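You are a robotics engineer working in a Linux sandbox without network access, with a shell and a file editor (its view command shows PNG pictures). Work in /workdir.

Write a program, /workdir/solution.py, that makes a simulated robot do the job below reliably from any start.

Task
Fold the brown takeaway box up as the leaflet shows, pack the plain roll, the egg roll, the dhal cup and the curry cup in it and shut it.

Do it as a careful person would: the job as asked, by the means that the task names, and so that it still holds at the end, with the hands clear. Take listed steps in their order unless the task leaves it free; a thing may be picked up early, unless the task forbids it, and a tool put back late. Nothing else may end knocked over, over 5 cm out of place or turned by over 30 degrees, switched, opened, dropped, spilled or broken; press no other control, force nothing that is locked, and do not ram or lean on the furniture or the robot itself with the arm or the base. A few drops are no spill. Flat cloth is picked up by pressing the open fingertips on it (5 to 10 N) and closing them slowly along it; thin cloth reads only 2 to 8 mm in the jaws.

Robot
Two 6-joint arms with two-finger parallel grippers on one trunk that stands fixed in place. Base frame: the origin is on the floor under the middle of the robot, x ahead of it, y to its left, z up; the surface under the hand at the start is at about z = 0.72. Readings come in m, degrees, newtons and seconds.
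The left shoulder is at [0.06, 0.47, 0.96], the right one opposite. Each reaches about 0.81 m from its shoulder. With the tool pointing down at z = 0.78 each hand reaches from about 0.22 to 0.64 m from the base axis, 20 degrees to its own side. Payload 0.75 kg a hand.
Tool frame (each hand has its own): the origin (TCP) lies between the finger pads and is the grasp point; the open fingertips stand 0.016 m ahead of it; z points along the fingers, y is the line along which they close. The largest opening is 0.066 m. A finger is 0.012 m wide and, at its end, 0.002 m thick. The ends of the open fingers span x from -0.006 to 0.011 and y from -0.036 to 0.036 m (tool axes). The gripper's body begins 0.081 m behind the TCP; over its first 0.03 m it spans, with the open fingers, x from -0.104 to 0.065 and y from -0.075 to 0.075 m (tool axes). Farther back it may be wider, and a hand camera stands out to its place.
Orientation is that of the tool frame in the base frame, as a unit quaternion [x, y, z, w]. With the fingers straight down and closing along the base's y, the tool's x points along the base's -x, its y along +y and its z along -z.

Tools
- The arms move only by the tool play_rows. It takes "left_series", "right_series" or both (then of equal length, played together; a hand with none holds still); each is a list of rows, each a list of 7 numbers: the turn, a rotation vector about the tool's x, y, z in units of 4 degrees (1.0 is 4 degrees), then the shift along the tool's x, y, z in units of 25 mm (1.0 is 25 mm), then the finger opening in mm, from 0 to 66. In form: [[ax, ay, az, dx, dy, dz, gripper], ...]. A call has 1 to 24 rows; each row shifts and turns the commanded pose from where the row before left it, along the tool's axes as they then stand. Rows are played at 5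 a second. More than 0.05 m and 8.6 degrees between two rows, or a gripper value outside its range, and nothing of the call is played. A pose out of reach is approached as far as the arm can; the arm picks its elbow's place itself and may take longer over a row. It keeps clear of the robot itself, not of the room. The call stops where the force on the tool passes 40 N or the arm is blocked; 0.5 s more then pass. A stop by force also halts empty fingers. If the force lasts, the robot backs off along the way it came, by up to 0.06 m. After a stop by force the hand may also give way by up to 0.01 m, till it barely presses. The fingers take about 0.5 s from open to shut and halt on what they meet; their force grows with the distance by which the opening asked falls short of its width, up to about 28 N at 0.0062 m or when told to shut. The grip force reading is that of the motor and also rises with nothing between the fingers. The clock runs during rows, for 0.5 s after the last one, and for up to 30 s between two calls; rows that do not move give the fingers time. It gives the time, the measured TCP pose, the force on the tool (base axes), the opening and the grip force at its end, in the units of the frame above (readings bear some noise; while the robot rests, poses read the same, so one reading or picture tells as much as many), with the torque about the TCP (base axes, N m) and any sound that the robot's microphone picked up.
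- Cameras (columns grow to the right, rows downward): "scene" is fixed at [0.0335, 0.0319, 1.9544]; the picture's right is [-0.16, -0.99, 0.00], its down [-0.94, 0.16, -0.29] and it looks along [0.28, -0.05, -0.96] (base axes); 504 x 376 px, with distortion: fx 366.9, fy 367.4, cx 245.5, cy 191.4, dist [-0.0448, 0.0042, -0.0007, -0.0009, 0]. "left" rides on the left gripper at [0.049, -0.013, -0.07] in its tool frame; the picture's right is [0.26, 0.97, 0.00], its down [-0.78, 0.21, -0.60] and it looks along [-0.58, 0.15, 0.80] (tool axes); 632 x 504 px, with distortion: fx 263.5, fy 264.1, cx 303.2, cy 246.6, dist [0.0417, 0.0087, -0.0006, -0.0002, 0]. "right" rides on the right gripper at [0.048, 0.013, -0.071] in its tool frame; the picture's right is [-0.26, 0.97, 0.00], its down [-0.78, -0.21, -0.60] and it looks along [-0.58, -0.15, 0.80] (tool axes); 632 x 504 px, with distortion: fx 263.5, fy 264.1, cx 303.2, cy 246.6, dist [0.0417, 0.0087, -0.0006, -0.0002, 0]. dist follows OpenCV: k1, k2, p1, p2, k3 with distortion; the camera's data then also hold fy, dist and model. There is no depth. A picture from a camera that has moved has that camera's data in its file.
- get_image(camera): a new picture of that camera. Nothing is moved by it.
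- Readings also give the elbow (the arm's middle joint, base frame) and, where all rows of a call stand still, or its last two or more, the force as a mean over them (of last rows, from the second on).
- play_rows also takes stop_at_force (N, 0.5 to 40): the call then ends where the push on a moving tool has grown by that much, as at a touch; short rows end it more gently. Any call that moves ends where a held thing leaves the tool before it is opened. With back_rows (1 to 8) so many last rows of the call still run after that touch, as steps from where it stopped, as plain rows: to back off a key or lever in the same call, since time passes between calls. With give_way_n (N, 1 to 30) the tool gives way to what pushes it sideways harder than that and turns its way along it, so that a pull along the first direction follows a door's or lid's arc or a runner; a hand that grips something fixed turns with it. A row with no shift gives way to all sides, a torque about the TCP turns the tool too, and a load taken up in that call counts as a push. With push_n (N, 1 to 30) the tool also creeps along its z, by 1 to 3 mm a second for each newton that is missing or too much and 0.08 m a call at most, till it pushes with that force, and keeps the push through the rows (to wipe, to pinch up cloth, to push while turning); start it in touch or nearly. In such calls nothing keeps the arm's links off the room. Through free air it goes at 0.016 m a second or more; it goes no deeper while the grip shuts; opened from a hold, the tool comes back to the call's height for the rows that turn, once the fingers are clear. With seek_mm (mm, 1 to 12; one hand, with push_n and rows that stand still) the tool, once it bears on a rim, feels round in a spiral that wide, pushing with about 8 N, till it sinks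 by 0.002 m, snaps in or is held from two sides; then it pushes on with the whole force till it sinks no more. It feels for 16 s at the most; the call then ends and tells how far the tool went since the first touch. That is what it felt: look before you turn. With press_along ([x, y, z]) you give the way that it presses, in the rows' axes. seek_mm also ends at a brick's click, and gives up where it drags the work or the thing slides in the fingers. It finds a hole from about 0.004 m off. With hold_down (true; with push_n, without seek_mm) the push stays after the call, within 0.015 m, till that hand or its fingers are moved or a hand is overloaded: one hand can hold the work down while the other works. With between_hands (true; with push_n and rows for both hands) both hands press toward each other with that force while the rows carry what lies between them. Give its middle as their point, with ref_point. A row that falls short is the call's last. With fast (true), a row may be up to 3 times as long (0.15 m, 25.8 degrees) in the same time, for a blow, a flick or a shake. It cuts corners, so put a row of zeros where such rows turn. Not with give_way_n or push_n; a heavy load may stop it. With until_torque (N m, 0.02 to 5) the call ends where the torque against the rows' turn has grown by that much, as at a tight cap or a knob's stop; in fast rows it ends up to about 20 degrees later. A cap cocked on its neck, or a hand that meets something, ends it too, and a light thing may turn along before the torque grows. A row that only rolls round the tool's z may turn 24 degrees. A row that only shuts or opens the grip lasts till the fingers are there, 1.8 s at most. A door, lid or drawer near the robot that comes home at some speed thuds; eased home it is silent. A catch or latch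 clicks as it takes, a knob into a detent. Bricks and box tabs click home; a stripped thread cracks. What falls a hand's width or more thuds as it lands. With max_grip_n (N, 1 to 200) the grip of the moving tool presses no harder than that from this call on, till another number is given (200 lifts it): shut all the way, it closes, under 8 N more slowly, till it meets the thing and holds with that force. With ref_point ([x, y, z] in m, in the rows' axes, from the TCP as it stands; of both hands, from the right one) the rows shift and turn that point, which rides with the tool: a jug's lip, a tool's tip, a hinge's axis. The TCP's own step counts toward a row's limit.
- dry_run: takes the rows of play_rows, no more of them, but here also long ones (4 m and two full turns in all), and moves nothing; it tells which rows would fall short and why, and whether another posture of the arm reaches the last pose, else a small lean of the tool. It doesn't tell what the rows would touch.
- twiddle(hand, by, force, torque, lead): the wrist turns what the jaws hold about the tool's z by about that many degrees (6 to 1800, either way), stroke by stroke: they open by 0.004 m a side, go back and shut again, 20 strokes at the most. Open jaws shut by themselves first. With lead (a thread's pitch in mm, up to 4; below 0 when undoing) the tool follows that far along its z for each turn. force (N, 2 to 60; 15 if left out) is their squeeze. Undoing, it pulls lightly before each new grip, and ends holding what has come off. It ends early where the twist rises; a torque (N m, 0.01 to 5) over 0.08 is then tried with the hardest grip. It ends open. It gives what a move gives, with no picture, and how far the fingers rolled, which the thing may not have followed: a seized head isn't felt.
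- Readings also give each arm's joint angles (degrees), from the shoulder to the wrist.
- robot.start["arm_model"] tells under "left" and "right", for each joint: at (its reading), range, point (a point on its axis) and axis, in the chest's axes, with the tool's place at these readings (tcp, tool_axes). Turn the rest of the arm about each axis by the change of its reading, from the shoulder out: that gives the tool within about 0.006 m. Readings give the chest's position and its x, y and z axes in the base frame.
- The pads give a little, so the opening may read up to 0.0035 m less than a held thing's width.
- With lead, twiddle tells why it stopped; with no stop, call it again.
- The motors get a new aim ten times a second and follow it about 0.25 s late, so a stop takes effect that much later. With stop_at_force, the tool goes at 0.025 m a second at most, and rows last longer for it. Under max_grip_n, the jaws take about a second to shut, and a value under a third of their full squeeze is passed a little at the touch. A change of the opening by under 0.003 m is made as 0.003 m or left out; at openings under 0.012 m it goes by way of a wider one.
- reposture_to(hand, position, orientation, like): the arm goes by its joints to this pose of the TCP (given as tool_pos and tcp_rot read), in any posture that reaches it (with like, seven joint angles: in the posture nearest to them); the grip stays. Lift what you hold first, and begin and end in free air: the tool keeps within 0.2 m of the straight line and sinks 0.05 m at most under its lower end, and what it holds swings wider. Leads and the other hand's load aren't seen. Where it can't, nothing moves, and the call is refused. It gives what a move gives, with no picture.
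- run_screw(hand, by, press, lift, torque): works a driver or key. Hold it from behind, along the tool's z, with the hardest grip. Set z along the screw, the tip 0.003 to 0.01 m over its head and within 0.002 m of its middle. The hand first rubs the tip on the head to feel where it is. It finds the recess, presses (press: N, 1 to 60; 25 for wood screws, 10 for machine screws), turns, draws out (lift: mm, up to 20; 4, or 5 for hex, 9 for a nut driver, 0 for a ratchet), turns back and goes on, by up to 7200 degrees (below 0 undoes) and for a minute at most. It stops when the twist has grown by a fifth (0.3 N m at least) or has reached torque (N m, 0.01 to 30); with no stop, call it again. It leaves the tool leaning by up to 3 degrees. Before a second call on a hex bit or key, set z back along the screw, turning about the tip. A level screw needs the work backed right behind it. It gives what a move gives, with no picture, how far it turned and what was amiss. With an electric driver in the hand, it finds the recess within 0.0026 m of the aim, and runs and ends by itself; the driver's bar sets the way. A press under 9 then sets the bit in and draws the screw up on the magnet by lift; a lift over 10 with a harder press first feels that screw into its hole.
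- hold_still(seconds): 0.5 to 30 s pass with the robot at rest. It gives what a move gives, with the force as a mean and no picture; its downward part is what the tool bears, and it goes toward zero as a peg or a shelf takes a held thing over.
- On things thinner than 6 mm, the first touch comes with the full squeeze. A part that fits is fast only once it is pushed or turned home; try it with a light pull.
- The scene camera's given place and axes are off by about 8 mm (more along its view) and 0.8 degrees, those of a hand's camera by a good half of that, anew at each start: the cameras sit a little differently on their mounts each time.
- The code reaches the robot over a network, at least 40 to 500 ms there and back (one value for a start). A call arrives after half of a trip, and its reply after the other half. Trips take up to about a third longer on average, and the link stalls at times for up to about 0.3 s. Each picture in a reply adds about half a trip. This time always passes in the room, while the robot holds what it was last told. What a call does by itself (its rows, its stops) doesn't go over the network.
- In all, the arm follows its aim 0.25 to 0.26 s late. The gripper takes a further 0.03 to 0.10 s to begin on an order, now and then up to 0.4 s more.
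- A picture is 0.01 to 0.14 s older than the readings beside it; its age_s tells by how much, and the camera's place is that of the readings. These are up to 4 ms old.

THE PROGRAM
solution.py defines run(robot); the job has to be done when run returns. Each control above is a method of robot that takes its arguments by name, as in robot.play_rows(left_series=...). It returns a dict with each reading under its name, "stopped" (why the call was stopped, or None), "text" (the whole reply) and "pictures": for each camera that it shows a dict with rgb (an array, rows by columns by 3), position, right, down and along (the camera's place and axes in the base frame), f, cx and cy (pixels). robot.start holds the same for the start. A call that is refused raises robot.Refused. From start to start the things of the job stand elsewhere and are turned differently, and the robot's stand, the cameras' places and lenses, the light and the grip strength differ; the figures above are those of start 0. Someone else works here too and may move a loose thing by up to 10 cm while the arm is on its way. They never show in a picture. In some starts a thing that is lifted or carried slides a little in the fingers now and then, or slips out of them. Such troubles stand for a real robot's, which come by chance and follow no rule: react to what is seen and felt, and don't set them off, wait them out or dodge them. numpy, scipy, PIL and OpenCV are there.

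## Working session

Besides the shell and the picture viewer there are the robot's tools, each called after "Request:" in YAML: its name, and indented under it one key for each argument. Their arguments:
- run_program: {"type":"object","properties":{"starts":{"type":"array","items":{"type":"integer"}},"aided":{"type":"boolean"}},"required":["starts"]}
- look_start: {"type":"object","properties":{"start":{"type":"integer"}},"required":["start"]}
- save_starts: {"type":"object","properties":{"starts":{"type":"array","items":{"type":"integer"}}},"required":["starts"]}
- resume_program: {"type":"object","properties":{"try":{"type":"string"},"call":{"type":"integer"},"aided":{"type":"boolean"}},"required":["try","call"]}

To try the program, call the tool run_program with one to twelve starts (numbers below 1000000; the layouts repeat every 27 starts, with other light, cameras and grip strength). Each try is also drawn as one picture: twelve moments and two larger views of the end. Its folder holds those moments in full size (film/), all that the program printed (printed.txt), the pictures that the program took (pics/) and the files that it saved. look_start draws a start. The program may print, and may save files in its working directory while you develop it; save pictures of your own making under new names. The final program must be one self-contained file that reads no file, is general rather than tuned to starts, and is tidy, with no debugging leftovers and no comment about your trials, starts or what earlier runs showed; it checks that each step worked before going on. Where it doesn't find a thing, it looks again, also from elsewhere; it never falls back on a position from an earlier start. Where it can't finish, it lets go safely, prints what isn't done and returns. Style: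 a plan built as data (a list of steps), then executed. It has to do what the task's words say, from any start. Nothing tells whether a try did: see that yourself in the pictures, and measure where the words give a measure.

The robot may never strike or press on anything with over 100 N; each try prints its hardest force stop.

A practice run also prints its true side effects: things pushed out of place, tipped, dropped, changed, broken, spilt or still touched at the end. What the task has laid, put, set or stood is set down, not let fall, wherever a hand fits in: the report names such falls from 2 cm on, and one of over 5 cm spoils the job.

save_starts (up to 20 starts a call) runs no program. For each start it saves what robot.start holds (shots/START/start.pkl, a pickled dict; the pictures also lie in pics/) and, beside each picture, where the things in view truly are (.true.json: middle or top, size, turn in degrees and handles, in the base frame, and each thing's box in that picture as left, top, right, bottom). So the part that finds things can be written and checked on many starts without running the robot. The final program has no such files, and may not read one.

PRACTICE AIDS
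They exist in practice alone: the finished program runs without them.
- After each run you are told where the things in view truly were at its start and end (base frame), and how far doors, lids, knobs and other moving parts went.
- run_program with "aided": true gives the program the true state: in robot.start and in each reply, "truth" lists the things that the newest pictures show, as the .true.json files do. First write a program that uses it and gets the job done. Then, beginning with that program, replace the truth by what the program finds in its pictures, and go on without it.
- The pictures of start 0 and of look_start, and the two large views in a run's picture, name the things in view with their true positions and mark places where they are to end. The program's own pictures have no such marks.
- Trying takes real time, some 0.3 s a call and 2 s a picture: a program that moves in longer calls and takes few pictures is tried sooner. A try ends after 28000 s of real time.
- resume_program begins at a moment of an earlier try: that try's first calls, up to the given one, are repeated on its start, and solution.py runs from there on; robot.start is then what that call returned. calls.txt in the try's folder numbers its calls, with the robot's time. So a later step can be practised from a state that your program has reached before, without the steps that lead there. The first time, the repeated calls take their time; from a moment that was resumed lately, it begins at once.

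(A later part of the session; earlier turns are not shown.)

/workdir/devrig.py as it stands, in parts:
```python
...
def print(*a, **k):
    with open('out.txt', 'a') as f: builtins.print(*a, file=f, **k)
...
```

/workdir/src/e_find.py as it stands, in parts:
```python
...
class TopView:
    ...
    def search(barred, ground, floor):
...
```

```bash
cd /workdir; sed -n 1,330p src/g_folds.py
```

```text
# ---------------------------------------------------------------- folding with one hand

# One finger holds the blank down beside a crease while the other draws the flap toward it.
HAND = "left"
SPLAY = 0.087  # the fingers' inner faces part by this much for each length toward the palm
KEPT, LOST = 0.62, 9.0  # a crease that was held at an angle comes to rest at KEPT * (angle - LOST)
PRESS = 26.0
WALL_TOP = 0.0067
LOCKED = {"front wall": 90, "wall top": 80, "inner wall": 100, "right side": 89, "left side": 89,
          "right front ear": 92, "left front ear": 92}
FLAPS = {"right side": (WALL, 0.0), "left side": (WALL, 0.0), "right lid wing": (0.045, 0.015),
         "left lid wing": (0.045, -0.015), "lid flap": (0.0444, 0.0)}  # width, and where along the crease to work


def hinge(rig, name):
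    """A crease's frame: x out over the flat flap, y along the crease, z up from the panel that bears it."""
    point, axis = crease(name)
    bearer = panel_frames(rig.belief.angles())[PANELS[name][0]]
    return rig.belief.box() @ bearer @ frame(np.c_[np.cross(UP, axis), -axis, UP], point)


def finger(side, opening):
    """A fingertip in the tool's frame."""
    return TIP + Y_AXIS * side * opening / 2


def touch_down(rig, pose, opening, point):
    """Sets a point of the left tool down on the card; `pose` gives the tool's frame for a height.

    Returns by how many newtons it presses harder than it is asked to."""
    down = [pose(height) for height in (0.018, 0.012, 0.009, 0.005, 0.002, 0.0005, 0, 0, 0)]
    rig.play(HAND, line(rig.aimed(HAND), down[0], 0.014) + down[1:3], opening)
    rig.trim(HAND)
    rig.play(HAND, down[3:], opening, np.outer([0, 0, 0, 6, 15, 15], -UP), point)
    lever = np.linalg.norm((rig.tool(HAND)[:3, 3] - SHOULDERS[HAND])[:2])
    return rig.force(HAND)[2] - 17 + np.interp(lever, [0.26, 0.38], [4, 0])  # friction reads more near the shoulder


class Straddle:
    """The hand astride a flap's crease. Places are those of the inner fingertip, leans are inward."""

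    def __init__(self, rig, name, shift=0.0, pitches=(0, 10, -10, 20, -20), steepest=60, stops=0):
        self.rig, self.name, self.shift, self.stops = rig, name, FLAPS[name][1] + shift, stops
        self.locate()

        def poses(option):
            self.pitch, self.side = option
            return [self.pose(0, 0, 0.08, OPEN)] + [self.pose(lean, 0, 0, OPEN) for lean in range(0, steepest + 1, 5)]

        self.pitch, self.side = rig.choose(HAND, product(pitches, (1, -1)), poses)

    def locate(self):
        self.G = hinge(self.rig, self.name) @ frame(p=Y_AXIS * self.shift)

    def tip(self, opening):
        """The lowest point of the inner fingertip."""
        return finger(-self.side, opening) - X_AXIS * 0.005 * np.sign(self.pitch) * self.side

    def pose(self, lean, x, height, opening):
        axes = turn(-Y_AXIS, lean) @ turn(X_AXIS, self.pitch) @ tool_axes(-UP, self.side * X_AXIS)
        return self.G @ tip_at(axes, (x, 0, CARD / 2 + height), self.tip(opening))

    def hovers(self):
        """Whether the hand is still above the crease, and the flap's angle known."""
        self.locate()
        off = gap(self.pose(0, -0.008, 0.075, OPEN), self.rig.aimed(HAND))
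        return np.abs(off / (0.025, 0.04, 0.03, 0.2, 0.2, 0.2)).max() < 1 and self.rig.belief.doubt(self.name) < 4

    def land(self, lean, x, opening):
        rig = self.rig
        surplus = touch_down(rig, lambda height: self.pose(lean, x, height, opening), opening, self.tip(0.052))
        self.surplus = surplus + 3 * self.stops
        self.touch = rig.joints(HAND), self.tip(rig.width(HAND))

    def work(self, stations, asked=None, press=PRESS, pull=0.0, **options):
        """Goes through (lean, place, opening) with the inner fingertip pressed down and pulled inward."""
        poses = [self.pose(lean, x, 0, opening) for lean, x, opening in stations]
        openings = [opening for _, _, opening in stations]
        force = np.multiply.outer(np.subtract(press, self.surplus), -UP) - pull * self.G[:3, 0]
        at = self.tip(min(openings[-1], 0.052))
        self.rig.play(HAND, poses, openings if asked is None else asked, force, at, **options)

    def leave(self, lean, x, opening, height=0.06):
        T = self.pose(lean, x, 0.002, opening)
        self.rig.play(HAND, [T] + line(T, self.pose(0, x, height, opening), 0.014), opening)
        self.rig.belief.feel(HAND, *self.touch, TABLE + CARD)

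    def escape(self):
        """After a stop: rights the hand where it stands, opens it and lifts it off."""
        rig, self.stops = self.rig, self.stops + 1
        opening = rig.width(HAND)
        x, _, height = apply(inverse(self.G) @ rig.tool(HAND), self.tip(opening))
        rig.go(HAND, self.pose(10, x, height, opening), min(opening + 0.006, OPEN))
        wider = np.linspace(opening, OPEN, 4)
        rig.play(HAND, [self.pose(10, x, height, g) for g in wider], wider)
        rig.go(HAND, self.pose(0, x, 0.07, OPEN), step=0.014)


def stroke(hand, lean):
    """Lifts a flat flap by its edge, held between the crease and the outer finger. Returns where it should rest."""
    rig, name = hand.rig, hand.name
    span = underside(name, flap_angle(rig, name))[-1, 0]
    opening = min(OPEN, span + 0.014)
    inside = (opening - span) / 2
    hand.land(-2, -inside, opening)
    hand.work([(-2.5, -inside, span + inside)] * 7, [opening] + [span - 0.01] * 6, pull=3, max_grip_n=9)
    held = rig.width(HAND)
    x = min(span - held, -0.004)
    fresh = flap_angle(rig, name) < 13  # a fresh crease is stiffest
    extra = np.clip(24 - 3 * hand.stops - rig.force(HAND)[2], 0, 10) * fresh
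    hand.work([(-2, x, held)] * 2, span - 0.013, 28 + extra, pull=5)
    leans = np.linspace(0, lean, int(lean / 4.5) + 2)
    leans = np.r_[leans, [lean] * 4]
    press = np.interp(leans, [18, 40], [28 + extra, 22])
    hand.work([(t, x, held) for t in leans], span - 0.013, press, 7 + extra / 4, max_grip_n=13 + extra / 4)
    back = max(0.0, 0.6 * lean - 10)
    leans = np.linspace(lean, back, int((lean - back) / 7) + 2)[1:]
    hand.work([(t, x, held) for t in leans] + [(back, x, OPEN)] * 2,
              [span - 0.013] * len(leans) + [OPEN] * 2, 22, max_grip_n=8)
    hand.leave(back, x - 0.002, OPEN)
    return max(flap_angle(rig, name) + lean / 4, lean / 2)


def flap_angle(rig, name):
    return rig.belief.angles()[name]


def locked(rig):
    return rig.belief.held.any()


def heading(degrees):
    return np.array([np.cos(np.radians(degrees)), np.sin(np.radians(degrees))])


def underside(name, angle):
    """Points (out, up) along a flap's underside; up counts from the blank's top."""
    return np.outer(np.linspace(0, FLAPS[name][0], 30), heading(angle)) + CARD / 2 * (heading(angle - 90) - (0, 1))


def jaw_opening(points, lean, inside):
    """The opening at which the outer finger meets these points, the inner one standing that far inside the crease."""
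    t, points = np.radians(lean), points + (inside, 0)
    across, up = points @ (np.cos(t), np.sin(t)), points @ (-np.sin(t), np.cos(t))
    return float(np.max((across - SPLAY * up)[up >= min(0, up.max())]))


def draw(hand, angle, dwell):
    """Draws a raised flap over toward the inner finger and holds it there a while. Returns where it should rest."""
    rig, name = hand.rig, hand.name
    width = FLAPS[name][0]
    start = flap_angle(rig, name)
    free = OPEN - 0.004 - underside(name, start)[-1, 0]
    inside, lean = (min(free, 0.85 * width), 42) if angle > 130 else (0.005, angle - 88)
    opening = min(OPEN, jaw_opening(underside(name, start), 0, inside) + 0.009)
    hand.land(0, -inside, opening)
    angles = np.linspace(start, angle, 14)
    leans = np.interp(angles, [max(start, 60), 125 if angle > 130 else angle], [0, lean])
    stations = [(t, -inside, max(jaw_opening(underside(name, a), t, inside), CARD)) for a, t in zip(angles, leans)]
    stations += stations[-1:] * 2
    press = 23 if angle > 130 else np.interp(np.r_[angles, angle, angle], [50, 100], [23, 14])
    hand.work(stations, [max(g - 0.002, 0) for _, _, g in stations], press, max_grip_n=22)
    rig.wait(dwell)
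    back = [(t, -inside, jaw_opening(underside(name, a), t, inside) + 0.004)
            for a, t in zip(np.linspace(angle, KEPT * (angle - LOST) - 8, 8), np.linspace(lean, 0, 8))]
    back = [(t, x, min(max(g, 0.008), OPEN)) for t, x, g in back]
    hand.work(back, press=np.linspace(18, 8, 8))
    hand.leave(*back[-1], 0.095)
    return KEPT * (angle - LOST)


def inspect_flap(hand):
    """Looks at a flap from either side of its crease till its angle is plain."""
    rig, name = hand.rig, hand.name
    for x in (0.015, -0.03, -0.008):
        if rig.belief.doubt(name) > 4:
            rig.go(HAND, hand.pose(0, x, 0.085, OPEN))
            rig.belief.unsettle(0.002, 0.5)
            rig.look(HAND)


def fold_flap(rig, name, goal):
    """Works a side, a lid wing or the lid flap until it rests at the goal's angle."""
    hand, primed, held = None, False, 0.0
    for _ in range(12):
        if flap_angle(rig, name) > goal - 4 and rig.belief.doubt(name) < 4:
            return
        place = hinge(rig, name)[:3, 3]
        overhangs, cramped = place[0] < rig.edge + 0.012, np.linalg.norm((place - SHOULDERS[HAND])[:2]) < 0.255
        if overhangs or cramped:
            bring_box(rig, 0.44, 0.22, slack=0)
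            hand = None
        if hand is None or not hand.hovers():
            hand = Straddle(rig, name, stops=hand.stops if hand else 0)
            rig.travel(HAND, hand.pose(0, -0.008, 0.075, OPEN), OPEN, 0.11)
            rig.look(HAND)
            inspect_flap(hand)
        angle = flap_angle(rig, name)
        if angle > goal - 4:
            return
        hand.locate()
        try:
            if angle < 13 and not primed:
                rest, primed = stroke(hand, 17), True
            elif angle < 36:
                rest, primed = stroke(hand, 55 if angle < 15 else 45), False
            elif angle < 55:
                rest = draw(hand, min(118, goal / KEPT + LOST + 2), 4)
            else:
                held = min(held + (goal - 2 - angle) / KEPT, 165) if held else goal / KEPT + LOST - 3
                rest = draw(hand, held, 6)
        except Stopped:
            hand.escape()
            rest = angle + 20
        ears = [ear for ear in CREASES if PANELS[ear][0] == name and held > 141]  # these bend back on the blank
        rig.review({name: rest, **{ear: flap_angle(rig, ear) for ear in ears}})
    raise Trouble(f"the {name} does not stay up")


def corner(rig, name):
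    """The box's frame and, in it, the foot of an ear's crease, the way the unfolded ear points and the way inward."""
    x = HALF_WIDTH * (1 if name.startswith("right") else -1)
    y = 0.0782 * (1 if "back" in name else -1)
    return rig.belief.box(), np.array([x, y, CARD / 2]), np.sign(y) * Y_AXIS, -np.sign(x) * X_AXIS


def ear_stations(rig, name, angle, side, lean):
    """Poses, each a function of opening and height, and the openings that draw an ear round to the angle."""
    box, origin, along, inward = corner(rig, name)
    start = rig.belief.angles()[name]

    def ear(a):
        a = np.radians(a)
        return along * np.cos(a) + inward * np.sin(a), along * np.sin(a) - inward * np.cos(a)

    def pose(axes, opening, height=0.0):
        return box @ tip_at(axes, pin + UP * height, finger(-side, opening))

    way, outer = ear(angle)
    square = np.interp(flap_angle(rig, PANELS[name][0]), [70, 80], [0.03, 0.04])
    far = np.interp(angle, [90, 130, 150], [square, 0.042, 0.049])
    pin = origin + far * way - 0.002 * outer
    poses, openings = [], []
    for share in np.r_[-1, np.linspace(0, 1, 12)]:  # the first one is for coming down, well clear of the ear
        way, outer = ear(start + max(share, 0) * (angle - start))
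        out = np.interp(share, [-1, 0, 1], [0.012 if start < 25 else 0.022, min(0.028, 0.7 * far), far])
        reach = origin + out * way + 0.002 * outer - pin
        across = unit(reach)
        slant = np.arccos(np.clip(across @ outer, -1, 1))
        openings.append(np.linalg.norm(reach) + max(0.005 * np.tan(slant), 0.019 * np.tan(slant) - 0.004) - 0.001)
        tilt = np.interp(share, [0, 0.7], [max(lean, 5), lean])
        poses.append(partial(pose, turn(np.cross(across, UP), tilt) @ tool_axes(-UP, side * across)))
    return poses, np.minimum(np.r_[OPEN, openings[1:]], OPEN)


def draw_ear(rig, name, angle, dwell):
    def merit(style):
        poses, openings = ear_stations(rig, name, angle, *style)
        q, room = rig.posture(HAND, [poses[0](OPEN, 0.08)] + [pose(g) for pose, g in zip(poses, openings)])
        last, (box, origin, _, _) = poses[-1](0), corner(rig, name)
        slim = last[:3, 0] @ (last[:3, 3] - apply(box, origin)) < 0
        return -100 if q is None else 3 * min(room, 12) + min(room, 25) + 30 * slim - 2 * abs(style[1] - 2.5)

    side, lean = max([(side, lean) for side in (1, -1) for lean in (2.5, 6, 10)], key=merit)
    rig.travel(HAND, ear_stations(rig, name, angle, side, lean)[0][0](OPEN, 0.075), OPEN, 0.085)
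    rig.look(HAND)
    poses, openings = ear_stations(rig, name, angle, side, lean)
    rig.go(HAND, poses[0](OPEN, 0.06))
    rig.trim(HAND)
    surplus = touch_down(rig, lambda height: poses[0](OPEN, height), OPEN, finger(-side, 0.052))
    path = [poses[0](max(openings[1], 0.055))] + [pose(g) for pose, g in zip(poses[1:], openings[1:])]
    rig.play(HAND, path + path[-1:], np.r_[max(openings[1], 0.055), openings[1:-1], 0, 0], (surplus - 19) * UP,
             finger(-side, 0.025), max_grip_n=12)
    rig.wait(dwell)
    back = [(poses[k], min(openings[k] + 0.008, OPEN)) for k in range(11, 5, -1)]
    rig.play(HAND, [pose(g) for pose, g in back], [g for _, g in back], np.outer(np.linspace(14, 4, 6) - surplus, -UP))
    pose, g = back[-1]
    rig.play(HAND, [pose(g, height) for height in (0.003, 0.012, 0.03, 0.055, 0.08)], g)
    wall = PANELS[name][0]
    rig.review({wall: flap_angle(rig, wall), name: KEPT * (angle - LOST) - 8})


def inspect_ear(rig, name):
    """Looks at an ear from close by, from one side after another, till its angle is plain."""
    for bearing in (0, 45, -45):
        if rig.belief.doubt(name) > 4:
            box, origin, _, inward = corner(rig, name)
            target = apply(box, origin + 0.025 * inward + UP * WALL)
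            way = turn(UP, bearing) @ ((target - SHOULDERS[HAND]) * (1, 1, 0))
            rig.view(HAND, target, [(way, elevation, 0.15) for elevation in (95, 85, 105, 75)])
            rig.belief.unsettle(0.002, 0.5)
            rig.look(HAND)


def steady_side(rig, name):
    """Sees to it that an ear's side stands well on the table and upright."""
    side, (box, origin, _, _) = PANELS[name][0], corner(rig, name)
    bring_box(rig, slack=0 if apply(box, origin)[0] < rig.edge - 0.005 else 2.5)
    if flap_angle(rig, side) < 72:
        if all(flap_angle(rig, ear) < 20 for ear in CREASES if PANELS[ear][0] == side):
            fold_flap(rig, side, 83)
        else:
            set_upright(rig, side)


def fold_ear(rig, name, spare=0):
    """Works an ear until it rests across the floor, or short of that by no more than `spare` degrees."""
    held = 149
    for _ in range(7):
        inspect_ear(rig, name)
        if flap_angle(rig, name) - min(rig.belief.doubt(name), 6) > 80 - spare:
            return
        steady_side(rig, name)
        angle = flap_angle(rig, name)
        if angle < 17 and "front" in name:  # any farther, and the inner finger would stand in a slot of the floor
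            draw_ear(rig, name, min(75, angle + 88), 2)
        elif angle < 58:
            draw_ear(rig, name, min(132, angle + 88), 6 if angle > 20 else 2)
        else:
            held = min(held + 4, 160)
            draw_ear(rig, name, held, 8)
    raise Trouble(f"the {name} does not stay in")


def check_ears(rig, which):
    """Looks whether the front or the back ears have stayed in, and folds them again where not."""
    for name in (f"right {which} ear", f"left {which} ear"):
        rig.belief.expect(name, flap_angle(rig, name), 15)
```

```bash
cd /workdir; cat runs/080_start55/printed.txt; ls runs/080_start55/pics/*.png | sed 's/.*\///' | tr '\n' ' '; cat mp.py | head -20; python3 sm.py 81/55 s1 | sed -E 's/ (CC|DC|ER|PR)=[-0-9,]*//g' | cut -c1-170 | grep -E "LOOK|==|box="
```

```text
fold a side up: the right side does not stay up
fold a side up: the box does not show as it should
set the blank square: the box does not show as it should
set the blank square: the box does not show as it should
set the blank square: the box does not show as it should
set the blank square: the box does not show as it should
Not done: set the blank square; fold the right side up; fold the left side up; set the blank square; fold the right front ear in; fold the left front ear in; fold the right back ear in; fold the left back ear in; check the front ears; set the box square; fold the front wall up; bring the box near the right arm; fold the wall top and the inner wall over; check the back ears; set the box square; fold the right lid wing up; move the box away from the left shoulder; fold the left lid wing up; fold the lid flap up; set the box square; fold the back wall up; look for the food; pack the plain roll; pack the egg roll; pack the dhal cup; pack the curry cup; bring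 the box near the right arm; shut the lid
000_left.png 000_right.png 000_scene.png 002_left.png 005_right.png 006_scene.png 010_right.png 012_right.png 015_right.png 020_left.png 023_left.png 028_left.png 031_left.png 034_scene.png 036_right.png 040_left.png 043_left.png 046_left.png 048_left.png 051_left.png 055_right.png 059_left.png 070_left.png 072_left.png 075_left.png 085_left.png 087_left.png 090_left.png 099_left.png 102_left.png 104_left.png 113_left.png 116_left.png 118_left.png 127_left.png 129_left.png 132_left.png 141_left.png 143_left.png 146_left.png 155_left.png 157_left.png 159_left.png 169_left.png 171_left.png 173_left.png 182_left.png 184_left.png 186_left.png 195_left.png 198_left.png 200_left.png 209_left.png 218_left.png 220_left.png 224_scene.png 226_left.png 235_left.png 237_left.png 239_left.png 248_left.png 250_left.png 252_left.png 261_left.png 269_left.png 278_left.png 287_left.png 297_left.png 299_left.png 303_scene.png 305_left.png 310_scene.png 312_left.png 317_scene.png 319_left.png 324_scene.png 326_left.png """mp.py RUN/START cols scale n... : montage of a clean run's own pictures (by file number; a-b = range)"""
import sys,glob,cv2,numpy as np,os
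r,s=sys.argv[1].split('/'); d=f'/workdir/runs/{int(r):03d}_start{s}/pics'; cols=int(sys.argv[2]); sc=float(sys.argv[3])
fs=sorted(glob.glob(d+'/*.png'),key=lambda f:int(os.path.basename(f).split('_')[0])); num=lambda f:int(os.path.basename(f).split('_')[0]); pick=[]
for a in sys.argv[4:]:
    lo,_,hi=a.partition('-'); pick+=[f for f in fs if int(lo)<=num(f)<=int(hi or lo)]
ims=[]
for f in pick:
    im=cv2.imread(f)
    if 'scene' not in f: im=cv2.rotate(im,cv2.ROTATE_180)
    im=cv2.resize(im,None,fx=sc,fy=sc,interpolation=cv2.INTER_CUBIC if sc>1 else cv2.INTER_AREA); cv2.putText(im,os.path.basename(f)[:-4],(3,14),0,.5,(0,255,255),1); ims.append(im)
h=max(i.shape[0] for i in ims); w=max(i.shape[1] for i in ims); M=np.zeros((-(-len(ims)//cols)*h,cols*w,3),np.uint8)
for k,i in enumerate(ims): M[k//cols*h:k//cols*h+i.shape[0],k%cols*w:k%cols*w+i.shape[1]]=i
cv2.imwrite('/workdir/v/a.png',M)
== 1 fold a side up (after #42, 149s)
#44 LOOK l m0.84 at 390,242,34 err 0,4,0.1
#49 work<stroke l 112,1,10 e-7,1,-1 F9,-4,20 w55.2/13 | box=384,232,36 RS=19
#52 LOOK l m0.81 BAD at 383,236,36 err 0,4,0.9 RS=3(3)
#54 LOOK l m0.95 at 381,239,36 err -2,7,1.2 RS=2(3)
#54 LOOK l m0.79 at 381,237,36 err -2,5,1.0
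#56 LOOK l m0.83 at 382,237,36 err -1,5,1.0
#61 work<stroke l 100,2,23 e-7,2,-3 F1,4,29 w50.0/12 | box=372,224,37 RS=57
#62 work<stroke l 117,3,14 e-4,3,-1 F-1,0,11 w64.8/0 | box=372,226,36 RS=26
#64 LOOK l m1.00 at 371,233,37 err 0,7,0.5 RS=26(26)
#69 work<stroke l 104,1,17 e-6,1,-2 F3,2,25 w39.2/11 | box=365,222,37 RS=78
#70 work<stroke l 122,1,11 e-2,1,0 F-5,6,23 w65.2/0 | box=366,225,36 RS=39
#72 LOOK l m1.00 at 364,231,36 err -2,6,0.3 RS=39(39)
#75 work<draw l 99,2,4 e6,2,1 F4,-2,12 w3.2/2 | box=367,227,37 RS=113
#77 work<draw l 109,2,2 e0,2,0 F-4,6,10 w33.6/0 | box=362,225,36 RS=64
#80 LOOK l m1.00 at 361,230,37 err -1,5,0.6 RS=63(64)
#85 work<draw l 86,0,2 e0,0,0 F-3,5,11 w53.2/0 | box=358,224,36 RBE=0 RFE=0 RS=80
#88 LOOK l m1.00 at 358,228,36 err 0,4,0.3 RS=79(80)
#94 work<draw l 81,1,2 e0,1,1 F-1,4,11 w59.6/0 | box=354,223,36 RBE=-4 RFE=-4 RS=83
#96 LOOK l m0.94 at 354,227,36 err 0,4,0.0 RS=83(83) RFE=-5(-4) RBE=0(-4)?
#98 LOOK l m0.88 at 353,229,36 err -1,6,0.1 RBE=0(-4)?
#98 LOOK l m0.90 at 354,228,36 err 0,5,0.0 RBE=0(-4)?
```

```bash
cd /workdir; python3 mp.py 80/55 4 0.5 59 70 85 99 113 127 141 155 169 182 195 209 218 220 224 226; sed -n '1,400p' runs/080_start55/calls.txt | sed -n '58,132p' | cut -c1-90 | grep -v play_rows | head -40
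```

```text
64 147.7 s get_image
66 151.9 s get_image
68 155.1 s get_image
76 174.3 s get_image
78 178.2 s get_image
80 181.4 s get_image
88 202.5 s get_image
90 206.7 s get_image
92 210.0 s get_image
100 228.5 s get_image
102 232.4 s get_image
104 235.5 s get_image
112 256.0 s get_image
114 259.9 s get_image
116 263.1 s get_image
124 281.9 s get_image
126 285.7 s get_image
128 288.9 s get_image
```

View /workdir/v/a.png

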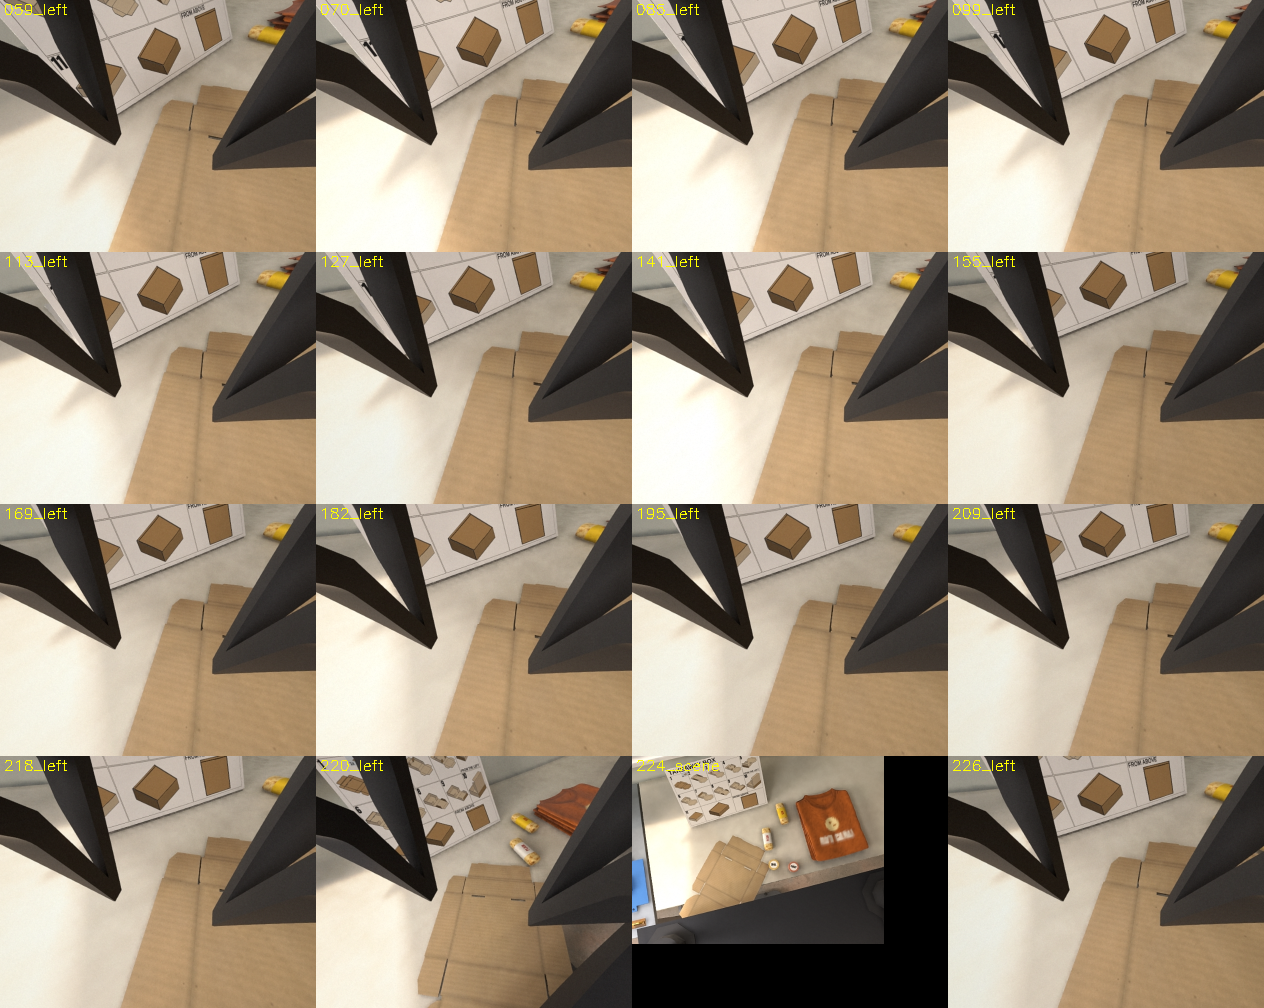

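```bash
cd /workdir; ls runs/080_start55 | head; sed -n '52,80p' runs/080_start55/calls.txt | cut -c1-200; python3 sm.py 81/55 c43-64 | sed -E 's/ (CC|DC|ER|PR)=[-0-9,]*//g' | cut -c1-170
```

```text
calls.txt
film
film.png
pics
printed.txt
solution.py
52 119.6 s get_image
53 123.6 s play_rows
54 123.9 s get_image
55 126.9 s play_rows
56 127.1 s get_image
57 129.5 s play_rows
58 131.3 s play_rows
59 138.2 s play_rows
60 139.4 s play_rows
61 143.7 s play_rows
62 145.8 s play_rows
63 147.5 s play_rows
64 147.7 s get_image
65 151.7 s play_rows
66 151.9 s get_image
67 154.9 s play_rows
68 155.1 s get_image
69 157.4 s play_rows
70 159.3 s play_rows
71 166.2 s play_rows
72 167.8 s play_rows
73 170.2 s play_rows
74 171.9 s play_rows
75 173.8 s play_rows
76 174.3 s get_image
77 178.0 s play_rows
78 178.2 s get_image
79 181.2 s play_rows
80 181.4 s get_image
#43 travel l 116,-2,76 e-1,-1,0 F1,-1,3 w66.0/0 |
#44 LOOK l m0.84 at 390,242,34 err 0,4,0.1
#45 touch_down<land l 125,0,9 e0,0,0 F-4,4,2 w66.0/0 |
#46 touch_down<land l 122,0,0 e-1,0,-1 F-3,4,17 w66.0/0 |
#47 work<stroke l 119,0,0 e-1,0,-1 F4,-2,21 w59.6/7 |
#48 work<stroke l 119,-1,0 e-1,-1,0 F8,-5,19 w59.6/7 |
#49 work<stroke l 112,1,10 e-7,1,-1 F9,-4,20 w55.2/13 | box=384,232,36 RS=19
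#50 work<stroke l 118,1,1 e-5,1,-1 F-6,5,23 w66.0/0 | RS=3
#51 leave<stroke l 120,0,62 e-1,0,-1 F0,-1,-4 w66.0/0 |
#52 LOOK l m0.81 BAD at 383,236,36 err 0,4,0.9 RS=3(3)
#53 travel l -9,59,235 e0,0,0 F3,-5,0 w66.0/0 |
#54 LOOK l m0.95 at 381,239,36 err -2,7,1.2 RS=2(3)
#54 LOOK l m0.79 at 381,237,36 err -2,5,1.0
#55 travel l 122,1,75 e0,0,0 F-1,-1,2 w66.0/0 |
#56 LOOK l m0.83 at 382,237,36 err -1,5,1.0
#57 touch_down<land l 122,-1,9 e0,0,0 F-4,5,2 w66.0/0 |
#58 touch_down<land l 123,-1,0 e0,-1,-1 F-2,1,16 w66.0/0 |
#59 work<stroke l 120,-1,0 e0,-1,0 F6,-6,21 w59.6/8 |
#60 work<stroke l 119,0,0 e-1,0,-1 F8,-6,17 w59.6/8 |
#61 work<stroke l 100,2,23 e-7,2,-3 F1,4,29 w50.0/12 | box=372,224,37 RS=57
#62 work<stroke l 117,3,14 e-4,3,-1 F-1,0,11 w64.8/0 | box=372,226,36 RS=26
#63 leave<stroke l 123,2,62 e2,2,0 F-3,5,2 w66.0/0 |
#64 LOOK l m1.00 at 371,233,37 err 0,7,0.5 RS=26(26)
```

```bash
cd /workdir; d() { awk -v a=$2 -v b=$3 '{t=$2; if($1>=a&&$1<=b) printf "%s%.1f ", ($4=="get_image"?"\n":""), t-p; p=t}' runs/$1/calls.txt | awk 'NF>3'; }; d 080_start55 54 200; echo; d 081_start55 44 75; cat > a_.py <<'E'
import glob,re
for r in (78,79,81):
  for d in sorted(glob.glob(f'runs/{r:03d}_start*'),key=lambda d:int(d.split('start')[1])):
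    L=open(d+'/out.txt').read().split('\n'); step=0; out=[]
    idx=[k for k,l in enumerate(L) if 'work<stroke' in l]
    for k,l in enumerate(L):
        m=re.match(r'== (\d+)',l)
        if m:
            if int(m.group(1)) in (1,3,4,17,19,20): out.append('|%s:'%m.group(1))
        if 'leave<stroke' in l:
            ws=[re.search(r' w([\d.]+)',x).group(1) for x in L[k-5:k] if 'work<stroke' in x]
            a=re.findall(r' (?:RS|LS|RLW|LLW|LF)=(-?\d+)',' '.join(L[k-4:k+1]))
            out.append('%.0f>%.0f(%s)'%(float(ws[-3]),float(ws[-2]),'/'.join(a[-2:])))
    print(d[5:].replace('_start','/'),' '.join(out))
E
python3 a_.py | cut -c1-260
```

```text
0.2 2.4 1.8 6.9 1.2 4.3 2.1 1.7 
0.2 2.3 1.9 6.9 1.6 2.4 1.7 1.9 
0.2 2.4 1.9 6.9 1.6 4.3 2.1 1.7 
0.2 2.3 2.0 6.9 1.1 2.4 1.7 1.9 
0.1 2.4 1.9 6.9 1.1 4.3 2.0 1.7 
0.2 2.1 1.9 6.9 1.2 3.0 1.7 1.8 
0.2 2.3 1.9 6.9 1.1 4.3 2.1 1.7 
0.2 2.4 1.8 6.9 1.1 3.0 1.7 1.9 
0.1 2.4 1.9 6.9 1.1 4.3 2.1 1.8 
0.2 2.1 1.9 6.9 1.1 2.5 1.7 1.9 
0.1 3.3 1.9 6.8 1.1 4.4 2.0 1.7 
0.2 2.0 1.3 3.3 
0.2 2.3 2.0 6.9 1.6 2.4 1.7 1.9 

0.2 2.4 1.9 6.9 1.1 2.5 1.7 1.9 
0.2 2.4 1.9 6.9 1.6 4.3 2.1 1.7 
0.1 2.3 1.9 6.9 1.2 3.9 2.0 1.7 
0.2 2.3 1.8 4.4 
078/28 |1: 58>39() 58>38() 57>54(18/3) 59>49(57/26) 53>39(78/39) 58>47(71/31) 35>32(99/50) 56>46(65/28) 44>34(98/50) |1: 57>45(65/29) 47>33(96/47) 55>46(65/29) 35>32(100/51) 55>46(65/29) 34>32(96/48) |1:
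078/30 |1: 57>39() 59>37(4) 58>56(25/9) 58>48(64/29) 36>33(98/50) |3: |4: 59>58(22/5) 58>50(59/28) 50>34(93/48) |17: 51>32() 51>31(2) 53>51(27/9) 52>41(66/31) 26>25(104/54) |17: 48>39(63/28) 46>34(77/30) 26>23(106/55) |19: 50>49(21/6) 55>41(62/31) 28>25(101/52
078/31 |1: 60>56(20/4) 58>49(59/28) 50>34(93/47) |3: 61>59(21/4) 58>49(60/26) 50>39(79/40) |4:
078/33 |1: 59>58(21/7) 58>49(63/29) 51>33(97/50) |3: 58>57(20/6) 57>49(61/28) 48>38(81/41) |4: |17: 52>51(22/5) 54>41(62/27) 48>37(72/37) |17: 47>41(58/23) 47>36(72/37) 27>23(106/56) |19: 52>51(22/8) 49>41(65/32) 29>25(103/54) |20: 51>49(21/7) 51>41(63/30) 42>
078/35 |1: 59>58(21/5) 59>49(61/30) 50>33(97/50) |3: 57>55(19/4) 58>49(58/26) 50>41(75/38) |4: |17: 52>31() 53>41(58/22) 46>37(70/34) 26>23(107/56) 49>38(67/30) 44>33(80/33) 43>33(79/34) 24>22(109/57) 50>38(67/29) |17: 27>24(101/49) |19: 51>49(22/6) 54>41(63/3
078/36 |1: 58>57(21/7) 56>50(63/30) 42>33(96/49) |3: 58>56(20/4) 56>48(68/32) 34>31(100/52) |4: |17: 52>34() 53>29(3) 50>33() 52>32(15) 50>40(63/30) 27>24(106/55) |19: 52>50(22/8) 51>41(66/32) 28>25(103/53) |20: 51>49(21/4) 51>42(60/28) 27>24(104/54)
078/38 |1: 61>59(22/4) 59>52(63/24) 55>45(78/38) |3: 60>57(20/4) 56>49(60/27) 35>33(97/50) |4: |17: 52>31() 51>32(2/13) 50>40(70/33) 26>24(106/55) 50>39(66/28) 44>26(93/42) 48>39(66/29) 28>26(102/50) |17: |17: |19: 52>50(22/8) 52>45(72/34) 28>24(105/54) |20: 5
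078/39 |1: 58>55(19/3) 57>49(58/26) 50>35(94/48) |3: |4: 58>57(21/7) 59>49(66/31) 35>32(97/50) |17: 52>33() 51>32() 51>50(23/7) 50>41(64/25) 36>27(100/52) 50>40(64/25) 41>27(93/44) |17: 48>39(65/30) 29>26(104/49) |19: 56>54(24/9) 52>40(67/33) 27>24(104/54) |20
078/41 |1: 49>48(0/2) 58>40(7) 58>54(26/10) 58>48(66/31) 35>32(97/49) |3: |4: 59>58(21/7) 58>49(64/31) 49>33(96/49) |17: 50>50(22/5) 52>41(60/26) 46>35(76/38) 52>40(60/21) 48>38(70/30) 41>33(80/41) 50>40(61/23) 48>36(71/31) 46>33(79/39) |17: |19: 52>50(23/7) 5
078/43 |1: 58>57(20/6) 52>42(74/36) 32>30(104/53) |3: 58>40() 59>41(9) 58>56(30/12) 56>47(69/34) 32>29(103/53) |4: |17: 51>50(22/5) 50>41(63/25) 45>36(75/37) 49>40(61/22) 46>37(71/31) 25>23(107/55) |17: 49>40(64/29) 45>27(101/50) |19: 52>51(22/5) 55>45(72/36) 
078/46 |1: 60>59(22/6) 59>49(62/30) 52>32(99/50) |3: 58>57(20/5) 59>49(61/21) 52>43(71/34) 33>29(100/52) |4: |17: 52>51(22/6) 52>41(62/28) 44>35(76/38) |17: |19: 52>50(23/7) 53>41(64/30) 45>27(102/52) |20: 52>51(22/4) 50>41(61/29) 43>24(103/53)
078/48 |1: 55>52(18/4) 57>49(59/26) 51>40(77/38) |3: |4: 59>58(21/6) 59>50(65/32) 46>32(96/50) |17: 52>31() 54>33(13) 52>40(61/28) 28>25(0/10) 52>49(33/16) 51>40(64/29) 28>25(1/10) 52>50(34/18) 50>38(77/39) |17: 52>40(60/20) 49>38(67/28) 44>34(77/39) |19: 52>5
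079/27 |1: 57>54(19/4) 58>49(58/26) 46>34(92/47) |3: |4: 58>56(20/4) 58>49(59/28) 49>34(96/49) |17: 50>32(3) 51>41(60/26) 45>26(95/51) |19: 54>52(23/7) 51>41(62/30) 29>26(100/52) |20: 50>49(21/4) 46>42(60/27) 44>25(101/52)
079/29 |1: 56>52(18/2) 54>50(58/26) 50>42(74/35) 32>31(98/51) |3: |4: 58>57(21/5) 59>49(63/30) 37>33(98/50) |17: 50>50(22/4) 50>41(61/24) 47>36(73/35) 25>23(106/54) |19: 53>52(23/7) 52>41(62/29) 44>26(97/50) |20: 51>30() 49>42(57/26) 43>36(73/36)
079/32 |1: 58>57(21/7) 58>49(64/29) 43>32(97/49) |3: 57>54(19/4) 59>49(60/27) 43>34(89/46) |4: |17: 51>50(22/5) 52>41(60/26) 44>36(74/37) |19: 52>51(23/5) 52>41(59/27) 46>28(99/50) |20: 53>51(20/4) 52>41(60/28) 29>24(103/53)
079/34 |1: 59>56(20/3) 58>50(57/25) 52>41(74/37) |3: |4: 61>59(22/7) 56>49(65/31) 49>33(97/50) |17: 51>31() 52>40(57/22) 48>37(70/33) 27>24(105/54) |19: 51>50(22/8) 54>45(75/37) 25>22(109/57) |20: 53>51(22/5) 50>41(60/29) 44>25(99/52)
079/37 |1: 58>57(21/6) 59>52(65/32) 40>31(101/52) |3: 62>59(0/4) 58>49(60/27) 50>40(78/39) |4: |17: 52>34() 52>33(14) 49>47(36/16) 49>39(75/36) |19: 51>50(22/8) 53>42(64/29) 44>26(101/52) |20: 52>50(21/5) 52>41(60/29) 44>26(100/52)
079/40 |1: 61>60(22/8) 57>50(65/31) 46>32(98/50) |3: 59>57(20/4) 57>49(60/27) 48>35(96/49) |4: |17: 52>50(22/5) 53>41(61/23) 48>37(72/35) 26>23(106/55) |19: 52>50(23/7) 51>41(64/31) 36>26(102/53) |20: 52>50(20/4) 51>42(60/28) 28>25(103/53)
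079/42 |1: 56>42() 59>40(10) 56>52(29/12) 56>47(69/34) 33>30(99/50) |3: |4: 58>58(21/6) 58>49(63/30) 36>32(98/50) |17: 52>51(23/5) 52>41(61/24) 43>26(96/52) |19: 51>50(22/5) 51>41(60/28) 29>26(102/52) |20: 51>49(21/4) 49>42(60/27) 28>25(103/53)
079/44 |1: 58>56(20/5) 58>49(59/25) 51>41(74/37) |3: |4: 59>58(21/7) 60>49(64/32) 36>31(102/52) |17: 51>30() 53>28() 51>50(22/7) 51>41(62/22) 45>37(72/35) |19: 50>49(21/4) 53>44(68/33) 28>23(106/55) |20: 50>48(20/5) 51>41(61/29) 43>23(100/52)
079/45 |1: 58>57(21/6) 58>49(62/30) 48>32(97/50) |3: 57>55(19/4) 59>49(59/26) 52>40(77/38) |4: |17: 50>32(3) 52>29() 51>30() 52>32(16) 51>48(38/17) 48>39(77/37) |19: 51>50(22/5) 54>41(63/31) 29>26(101/52) |20: 49>48(20/5) 54>41(62/30) 33>24(102/53)
079/47 |1: 58>54(18/3) 59>49(58/26) 37>34(96/49) |3: |4: 57>56(21/5) 58>49(59/27) 37>34(97/50) |17: 51>31() 53>30() 51>30() 52>29() 51>31() 52>29(5) 50>48(26/10) 50>40(66/31) 29>27(101/52) |19: 53>52(24/5) 50>41(62/30) 29>26(102/52) |20: 52>50(21/4) 51>41(60/2
079/49 |1: 59>55(19/4) 59>49(59/27) 50>39(78/40) |3: |4: 59>58(21/7) 59>51(68/33) 45>32(96/50) |17: 52>51(22/6) 50>40(63/27) 45>34(77/39) |19: 52>51(23/8) 51>41(66/31) 43>26(98/51) |20: 52>50(21/7) 50>41(63/31) 41>24(100/53)
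079/50 |1: 58>57(21/4) 58>50(61/28) 50>33(94/49) |3: 43>38() 46>44(70/35) 31>29(98/51) |4: |17: 51>50(22/5) 52>41(61/23) 45>37(72/36) 26>24(105/55) |19: 52>50(22/5) 51>41(62/28) 44>28(96/49) |20: 51>49(21/5) 52>41(61/29) 27>24(103/53)
081/51 |1: 60>40(2) 62>49(57/26) 53>40(77/38) |3: 54>51(18/4) 50>40(77/39) |4: |17: 51>49(21/4) 52>40(60/26) 29>26(101/53) |19: 53>32(2) 54>46(70/34) 26>23(107/56) |20: 51>50(20/5) 50>41(59/28) 28>25(103/53)
081/55 |1: 60>55(19/3) 60>50(57/26) 51>39(78/39) |3: |4: 57>56(21/7) 60>49(63/30) 36>31(98/50) |17: 51>50(22/5) 51>40(60/24) 46>36(73/35) |19: 51>50(22/8) 51>41(66/32) 28>24(103/53) |20: 50>30() 52>28(5) 50>47(25/10) 49>41(65/32) 27>22(104/55)
081/56 |1: 57>53(18/3) 58>49(58/24) 51>42(73/34) 33>31(99/52) |3: |4: 59>58(21/6) 57>49(62/31) 36>32(99/51) |17: 51>50(22/5) 52>41(60/27) 45>35(76/38) |19: 53>51(23/8) 52>41(66/32) 28>23(105/54) |20: 51>49(22/6) 51>41(62/30) 27>23(103/54)
081/59 
081/61 |1: 58>55(18/3) 59>49(57/23) 53>43(71/36) 32>28(103/53) |3: |4: 57>56(21/6) 57>49(61/29) 51>38(81/40) |17: 51>50(22/5) 50>41(61/23) 46>37(72/35) 25>22(108/56) |19: 51>50(23/8) 51>41(65/32) 28>23(105/54) |20: |20:
081/63 |1: 58>57(21/5) 59>53(67/33) 35>29(102/53) |3: 59>56(20/4) 58>49(60/20) 54>44(70/33) 33>29(102/52) |4: |17: 49>48(21/5) 51>28(17) 50>48(40/18) 49>38(77/39) |19: 53>52(23/8) 51>41(66/33) 28>24(105/55) |20: 52>50(21/6) 48>41(60/28) 42>26(96/50)
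081/64 |1: 60>59(22/5) 58>50(73/34) 34>30(104/53) |3: 58>56(20/4) 58>49(61/29) 42>34(95/48) |4: |17: 52>51(21/4) 51>40(60/26) 46>34(76/39) |19: 51>50(21/4) 53>41(62/31) 28>26(102/52) |20: 51>49(21/5) 52>41(61/30) 27>23(105/54)
081/65 |1: 59>58(21/7) 56>50(63/29) 52>33(96/49) |3: 56>55(19/4) 59>49(59/27) 50>40(77/39) |4: |17: 51>32(3) 52>41(60/26) 47>36(75/38) |19: 53>52(23/8) 52>40(65/32) 28>26(103/53) |20: 52>51(21/5) 48>42(60/28) 44>25(100/54)
081/66 |1: 59>57(20/4) 58>49(58/26) 52>34(95/48) |3: |4: 61>60(22/7) 58>49(64/31) 35>31(101/51) |17: 52>31() 52>32() 53>30() 51>32() 50>48(21/7) 46>41(64/30) 28>25(104/53) |19: 54>52(24/6) 50>41(58/27) 45>28(96/49) |20: 51>50(21/6) 51>41(61/29) 27>24(104/53)
081/67 |1: 61>60(22/8) 58>49(65/30) 49>33(96/49) |3: 58>55(18/3) 56>49(59/27) 49>41(76/37) |4: |17: 52>50(22/6) 53>40(64/28) 43>34(79/39) |19: 52>51(23/8) 55>41(66/33) 27>25(105/54) |20: 52>51(21/5) 51>41(61/29) 42>25(100/52)
081/68 |1: 58>55(20/4) 59>37(12) 56>54(32/13) 56>47(70/32) 34>32(98/51) |3: |4: 62>60(22/8) 59>49(65/31) 36>33(99/50) |17: 51>50(23/5) 51>40(62/29) 29>27(101/52) |19: 53>52(24/9) 52>41(63/30) 28>26(102/52) |20: 51>50(22/6) 52>41(62/30) 27>24(105/54)
081/69 |1: 58>55(19/3) 58>50(59/25) 51>41(74/37) |3: |4: 56>55(20/5) 58>49(62/29) 52>38(82/40) |17: 51>50(22/5) 51>40(62/26) 44>35(76/38) |19: 54>52(23/5) 50>41(61/30) 28>28(80/46) |20: 51>49(21/4) 51>42(60/28) 42>34(78/39)
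```

```bash
cd /workdir; f() { python3 sm.py $1 $2 | sed -E 's/ (CC|DC|ER|PR)=[-0-9,]*//g' | cut -c1-130 | grep -vE "travel|leave" | head -$3; }; f 79/47 s17 52; f 79/42 s1 24
```

```text
== 17 fold the right lid wing up (after #371, 1520s)
#373 LOOK l m0.86 at 414,236,0 err -1,-3,0.3
#374 touch_down<land l 116,228,13 e0,-1,0 F-7,0,3 w58.8/0 |
#375 touch_down<land l 115,230,3 e0,0,-1 F0,1,18 w58.8/0 |
#376 work<stroke l 110,230,2 e-1,0,-1 F8,1,15 w51.1/6 |
#377 work<stroke l 111,230,3 e-1,0,0 F11,4,25 w51.1/7 |
#378 work<stroke l 96,230,8 e-14,0,-4 F3,1,31 w31.1/0 | box=419,236,2
#379 work<stroke l 116,229,3 e-3,-1,-1 F-6,1,23 w65.9/0 |
#381 LOOK l m0.84 BAD at 418,234,2 err -2,-2,-0.2 RLW=-4(1)
#383 LOOK l m0.84 at 417,231,2 err -3,-5,-0.1 RBE=95(90) RLW=8(1)?
#383 LOOK l m0.81 at 419,234,2 err -1,-2,-0.2 RBE=96(90) LBE=89(85) RLW=-3(1)
#385 LOOK l m0.85 at 419,234,2 err -1,-2,-0.2 RBE=96(90) LBE=89(85) RLW=-3(1)
#386 touch_down<land l 115,231,11 e0,0,-1 F-7,2,2 w59.9/0 |
#387 touch_down<land l 113,230,4 e-1,0,-1 F-3,2,17 w59.6/0 |
#388 work<stroke l 109,229,4 e-2,-1,0 F5,3,15 w53.6/8 | box=419,234,2
#389 work<stroke l 109,229,4 e-1,-1,-1 F12,3,23 w53.3/8 |
#390 work<stroke l 85,228,16 e-12,-2,-11 F-3,-1,26 w30.0/0 | box=422,231,4
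#391 work<stroke l 113,228,18 e0,-2,0 F-4,1,21 w64.4/0 | box=425,233,3
#393 LOOK l m0.88 at 424,232,3 err -1,-2,-0.2 RBE=96(90) LBE=89(85) RLW=-4(1)
#394 touch_down<land l 115,229,13 e0,0,0 F-7,2,3 w59.9/0 |
#395 touch_down<land l 115,230,3 e0,0,-1 F-8,1,18 w59.9/0 |
#396 work<stroke l 110,230,4 e-1,0,-1 F8,1,14 w51.4/7 |
#397 work<stroke l 109,230,3 e-2,0,-2 F13,3,23 w51.4/8 |
#398 work<stroke l 94,229,8 e-16,-1,-5 F3,-1,34 w30.0/0 | box=429,229,5
#399 work<stroke l 116,228,4 e-3,-2,-2 F-7,1,22 w65.9/0 | box=431,229,5
#401 LOOK l m0.82 BAD at 428,228,5 err -3,-1,-0.2 RBE=96(90) LBE=89(85) RLW=-5(1)
#403 LOOK l m0.84 at 429,224,5 err -2,-5,-0.1 RBE=96(90) LBE=89(85) RLW=8(1)?
#403 LOOK l m0.82 at 430,227,5 err -1,-2,-0.1 RBE=97(90) LBE=89(85) RLW=-4(1)
#405 LOOK l m0.87 at 430,228,5 err -1,-1,-0.1 LBE=89(85) RLW=-5(1)
#406 touch_down<land l 115,229,12 e0,0,-1 F-6,1,3 w59.9/0 |
#407 touch_down<land l 114,230,3 e0,0,-2 F-4,1,16 w59.9/0 |
#408 work<stroke l 109,230,3 e-2,0,-2 F9,0,15 w52.5/6 |
#409 work<stroke l 109,230,3 e-2,0,-2 F14,3,26 w52.5/7 |
#410 work<stroke l 85,228,15 e-13,-2,-11 F-2,-2,26 w29.2/0 | box=435,225,7
#411 work<stroke l 113,229,17 e-1,-1,-2 F-3,1,20 w64.8/0 | box=438,227,6
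#413 LOOK l m0.85 at 436,227,6 err -2,-1,-0.6 LBE=89(85) RLW=-4(1)
#414 touch_down<land l 114,230,13 e0,0,0 F-6,1,2 w59.9/0 |
#415 touch_down<land l 115,231,3 e0,1,-2 F-3,2,15 w59.9/0 |
#416 work<stroke l 109,231,3 e-2,1,-2 F8,1,14 w51.4/6 |
#417 work<stroke l 109,231,2 e-2,1,-2 F12,3,27 w51.4/6 |
#418 work<stroke l 93,231,7 e-16,1,-6 F3,2,32 w30.7/0 | box=441,224,9
#419 work<stroke l 115,230,3 e-4,0,-3 F-7,3,24 w65.9/0 | box=443,224,8
#421 LOOK l m0.83 BAD at 442,223,8 err -1,-1,0.2 LBE=89(85) RLW=-4(1)
#423 LOOK l m0.84 at 441,220,8 err -2,-4,0.4 RBE=95(90) LBE=89(85) RLW=8(1)?
#423 LOOK l m0.84 at 442,223,8 err -1,-1,0.2 RBE=95(90) LBE=90(85) RLW=-1(1)
#425 LOOK l m0.86 at 443,223,8 err 0,-1,0.2 RBE=95(90) LBE=90(85) RLW=-2(1)
#426 touch_down<land l 115,230,12 e0,0,0 F-6,1,2 w60.7/0 |
#427 touch_down<land l 115,231,3 e1,0,-1 F-2,0,16 w58.1/2 |
#428 work<stroke l 111,230,4 e0,0,-1 F8,0,14 w51.8/6 |
#429 work<stroke l 111,230,3 e0,0,-1 F12,0,26 w51.8/6 |
#430 work<stroke l 88,227,16 e-12,-3,-10 F-1,1,26 w29.2/0 | box=445,220,10 RLW=5
#431 work<stroke l 114,227,18 e-1,-3,-1 F-4,1,19 w64.8/0 | box=447,223,9
== 1 fold a side up (after #27, 79s)
#29 LOOK l m0.78 at 380,241,10 err 0,1,-0.5
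#30 touch_down<land l 123,0,10 e0,0,0 F-6,3,3 w66.0/0 |
#31 touch_down<land l 125,0,0 e2,0,0 F-1,1,15 w66.0/0 |
#32 work<stroke l 119,1,-1 e-1,1,-1 F7,-3,19 w56.4/9 |
#33 work<stroke l 119,1,-1 e-2,1,-1 F12,-5,21 w56.4/9 |
#34 work<stroke l 107,2,6 e-13,2,-4 F8,-1,26 w41.8/0 | box=372,238,12
#35 work<stroke l 122,1,0 e-4,1,-1 F-6,4,26 w66.0/0 | box=374,238,12
#37 LOOK l m0.79 BAD at 373,240,11 err -1,2,-0.6 RS=-1(0)
#39 LOOK l m0.99 at 374,240,12 err 0,2,-0.2 RS=-2(0)
#39 LOOK l m0.78 at 374,239,12 err 0,1,-0.3
#41 LOOK l m0.78 at 373,239,12 err -1,1,-0.4
#42 touch_down<land l 122,-1,8 e0,0,0 F-7,4,2 w66.0/0 |
#43 touch_down<land l 124,1,-1 e1,1,-1 F0,0,18 w66.0/0 |
#44 work<stroke l 119,2,0 e-1,2,0 F7,-4,17 w59.2/9 |
#45 work<stroke l 120,2,0 e-1,2,-1 F10,-4,21 w59.2/8 |
#46 work<stroke l 98,1,19 e-10,1,-7 F5,-2,21 w40.5/0 | box=362,235,13 RS=10
#47 work<stroke l 118,1,14 e-3,1,0 F-6,3,22 w64.9/0 | box=364,236,13
#49 LOOK l m0.94 at 364,237,13 err 1,1,0.5 RS=9(10)
#50 touch_down<land l 121,2,9 e-1,0,0 F-4,2,2 w66.0/0 |
#51 touch_down<land l 125,-1,0 e2,-1,0 F-3,2,15 w65.6/0 |
#52 work<stroke l 119,0,0 e-1,0,0 F7,-2,17 w55.8/8 | box=362,237,12
#53 work<stroke l 118,0,0 e-2,0,0 F10,-4,21 w55.8/8 |
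#54 work<stroke l 112,2,8 e-8,2,-1 F11,-5,23 w51.7/13 | box=354,235,14 RS=29
```

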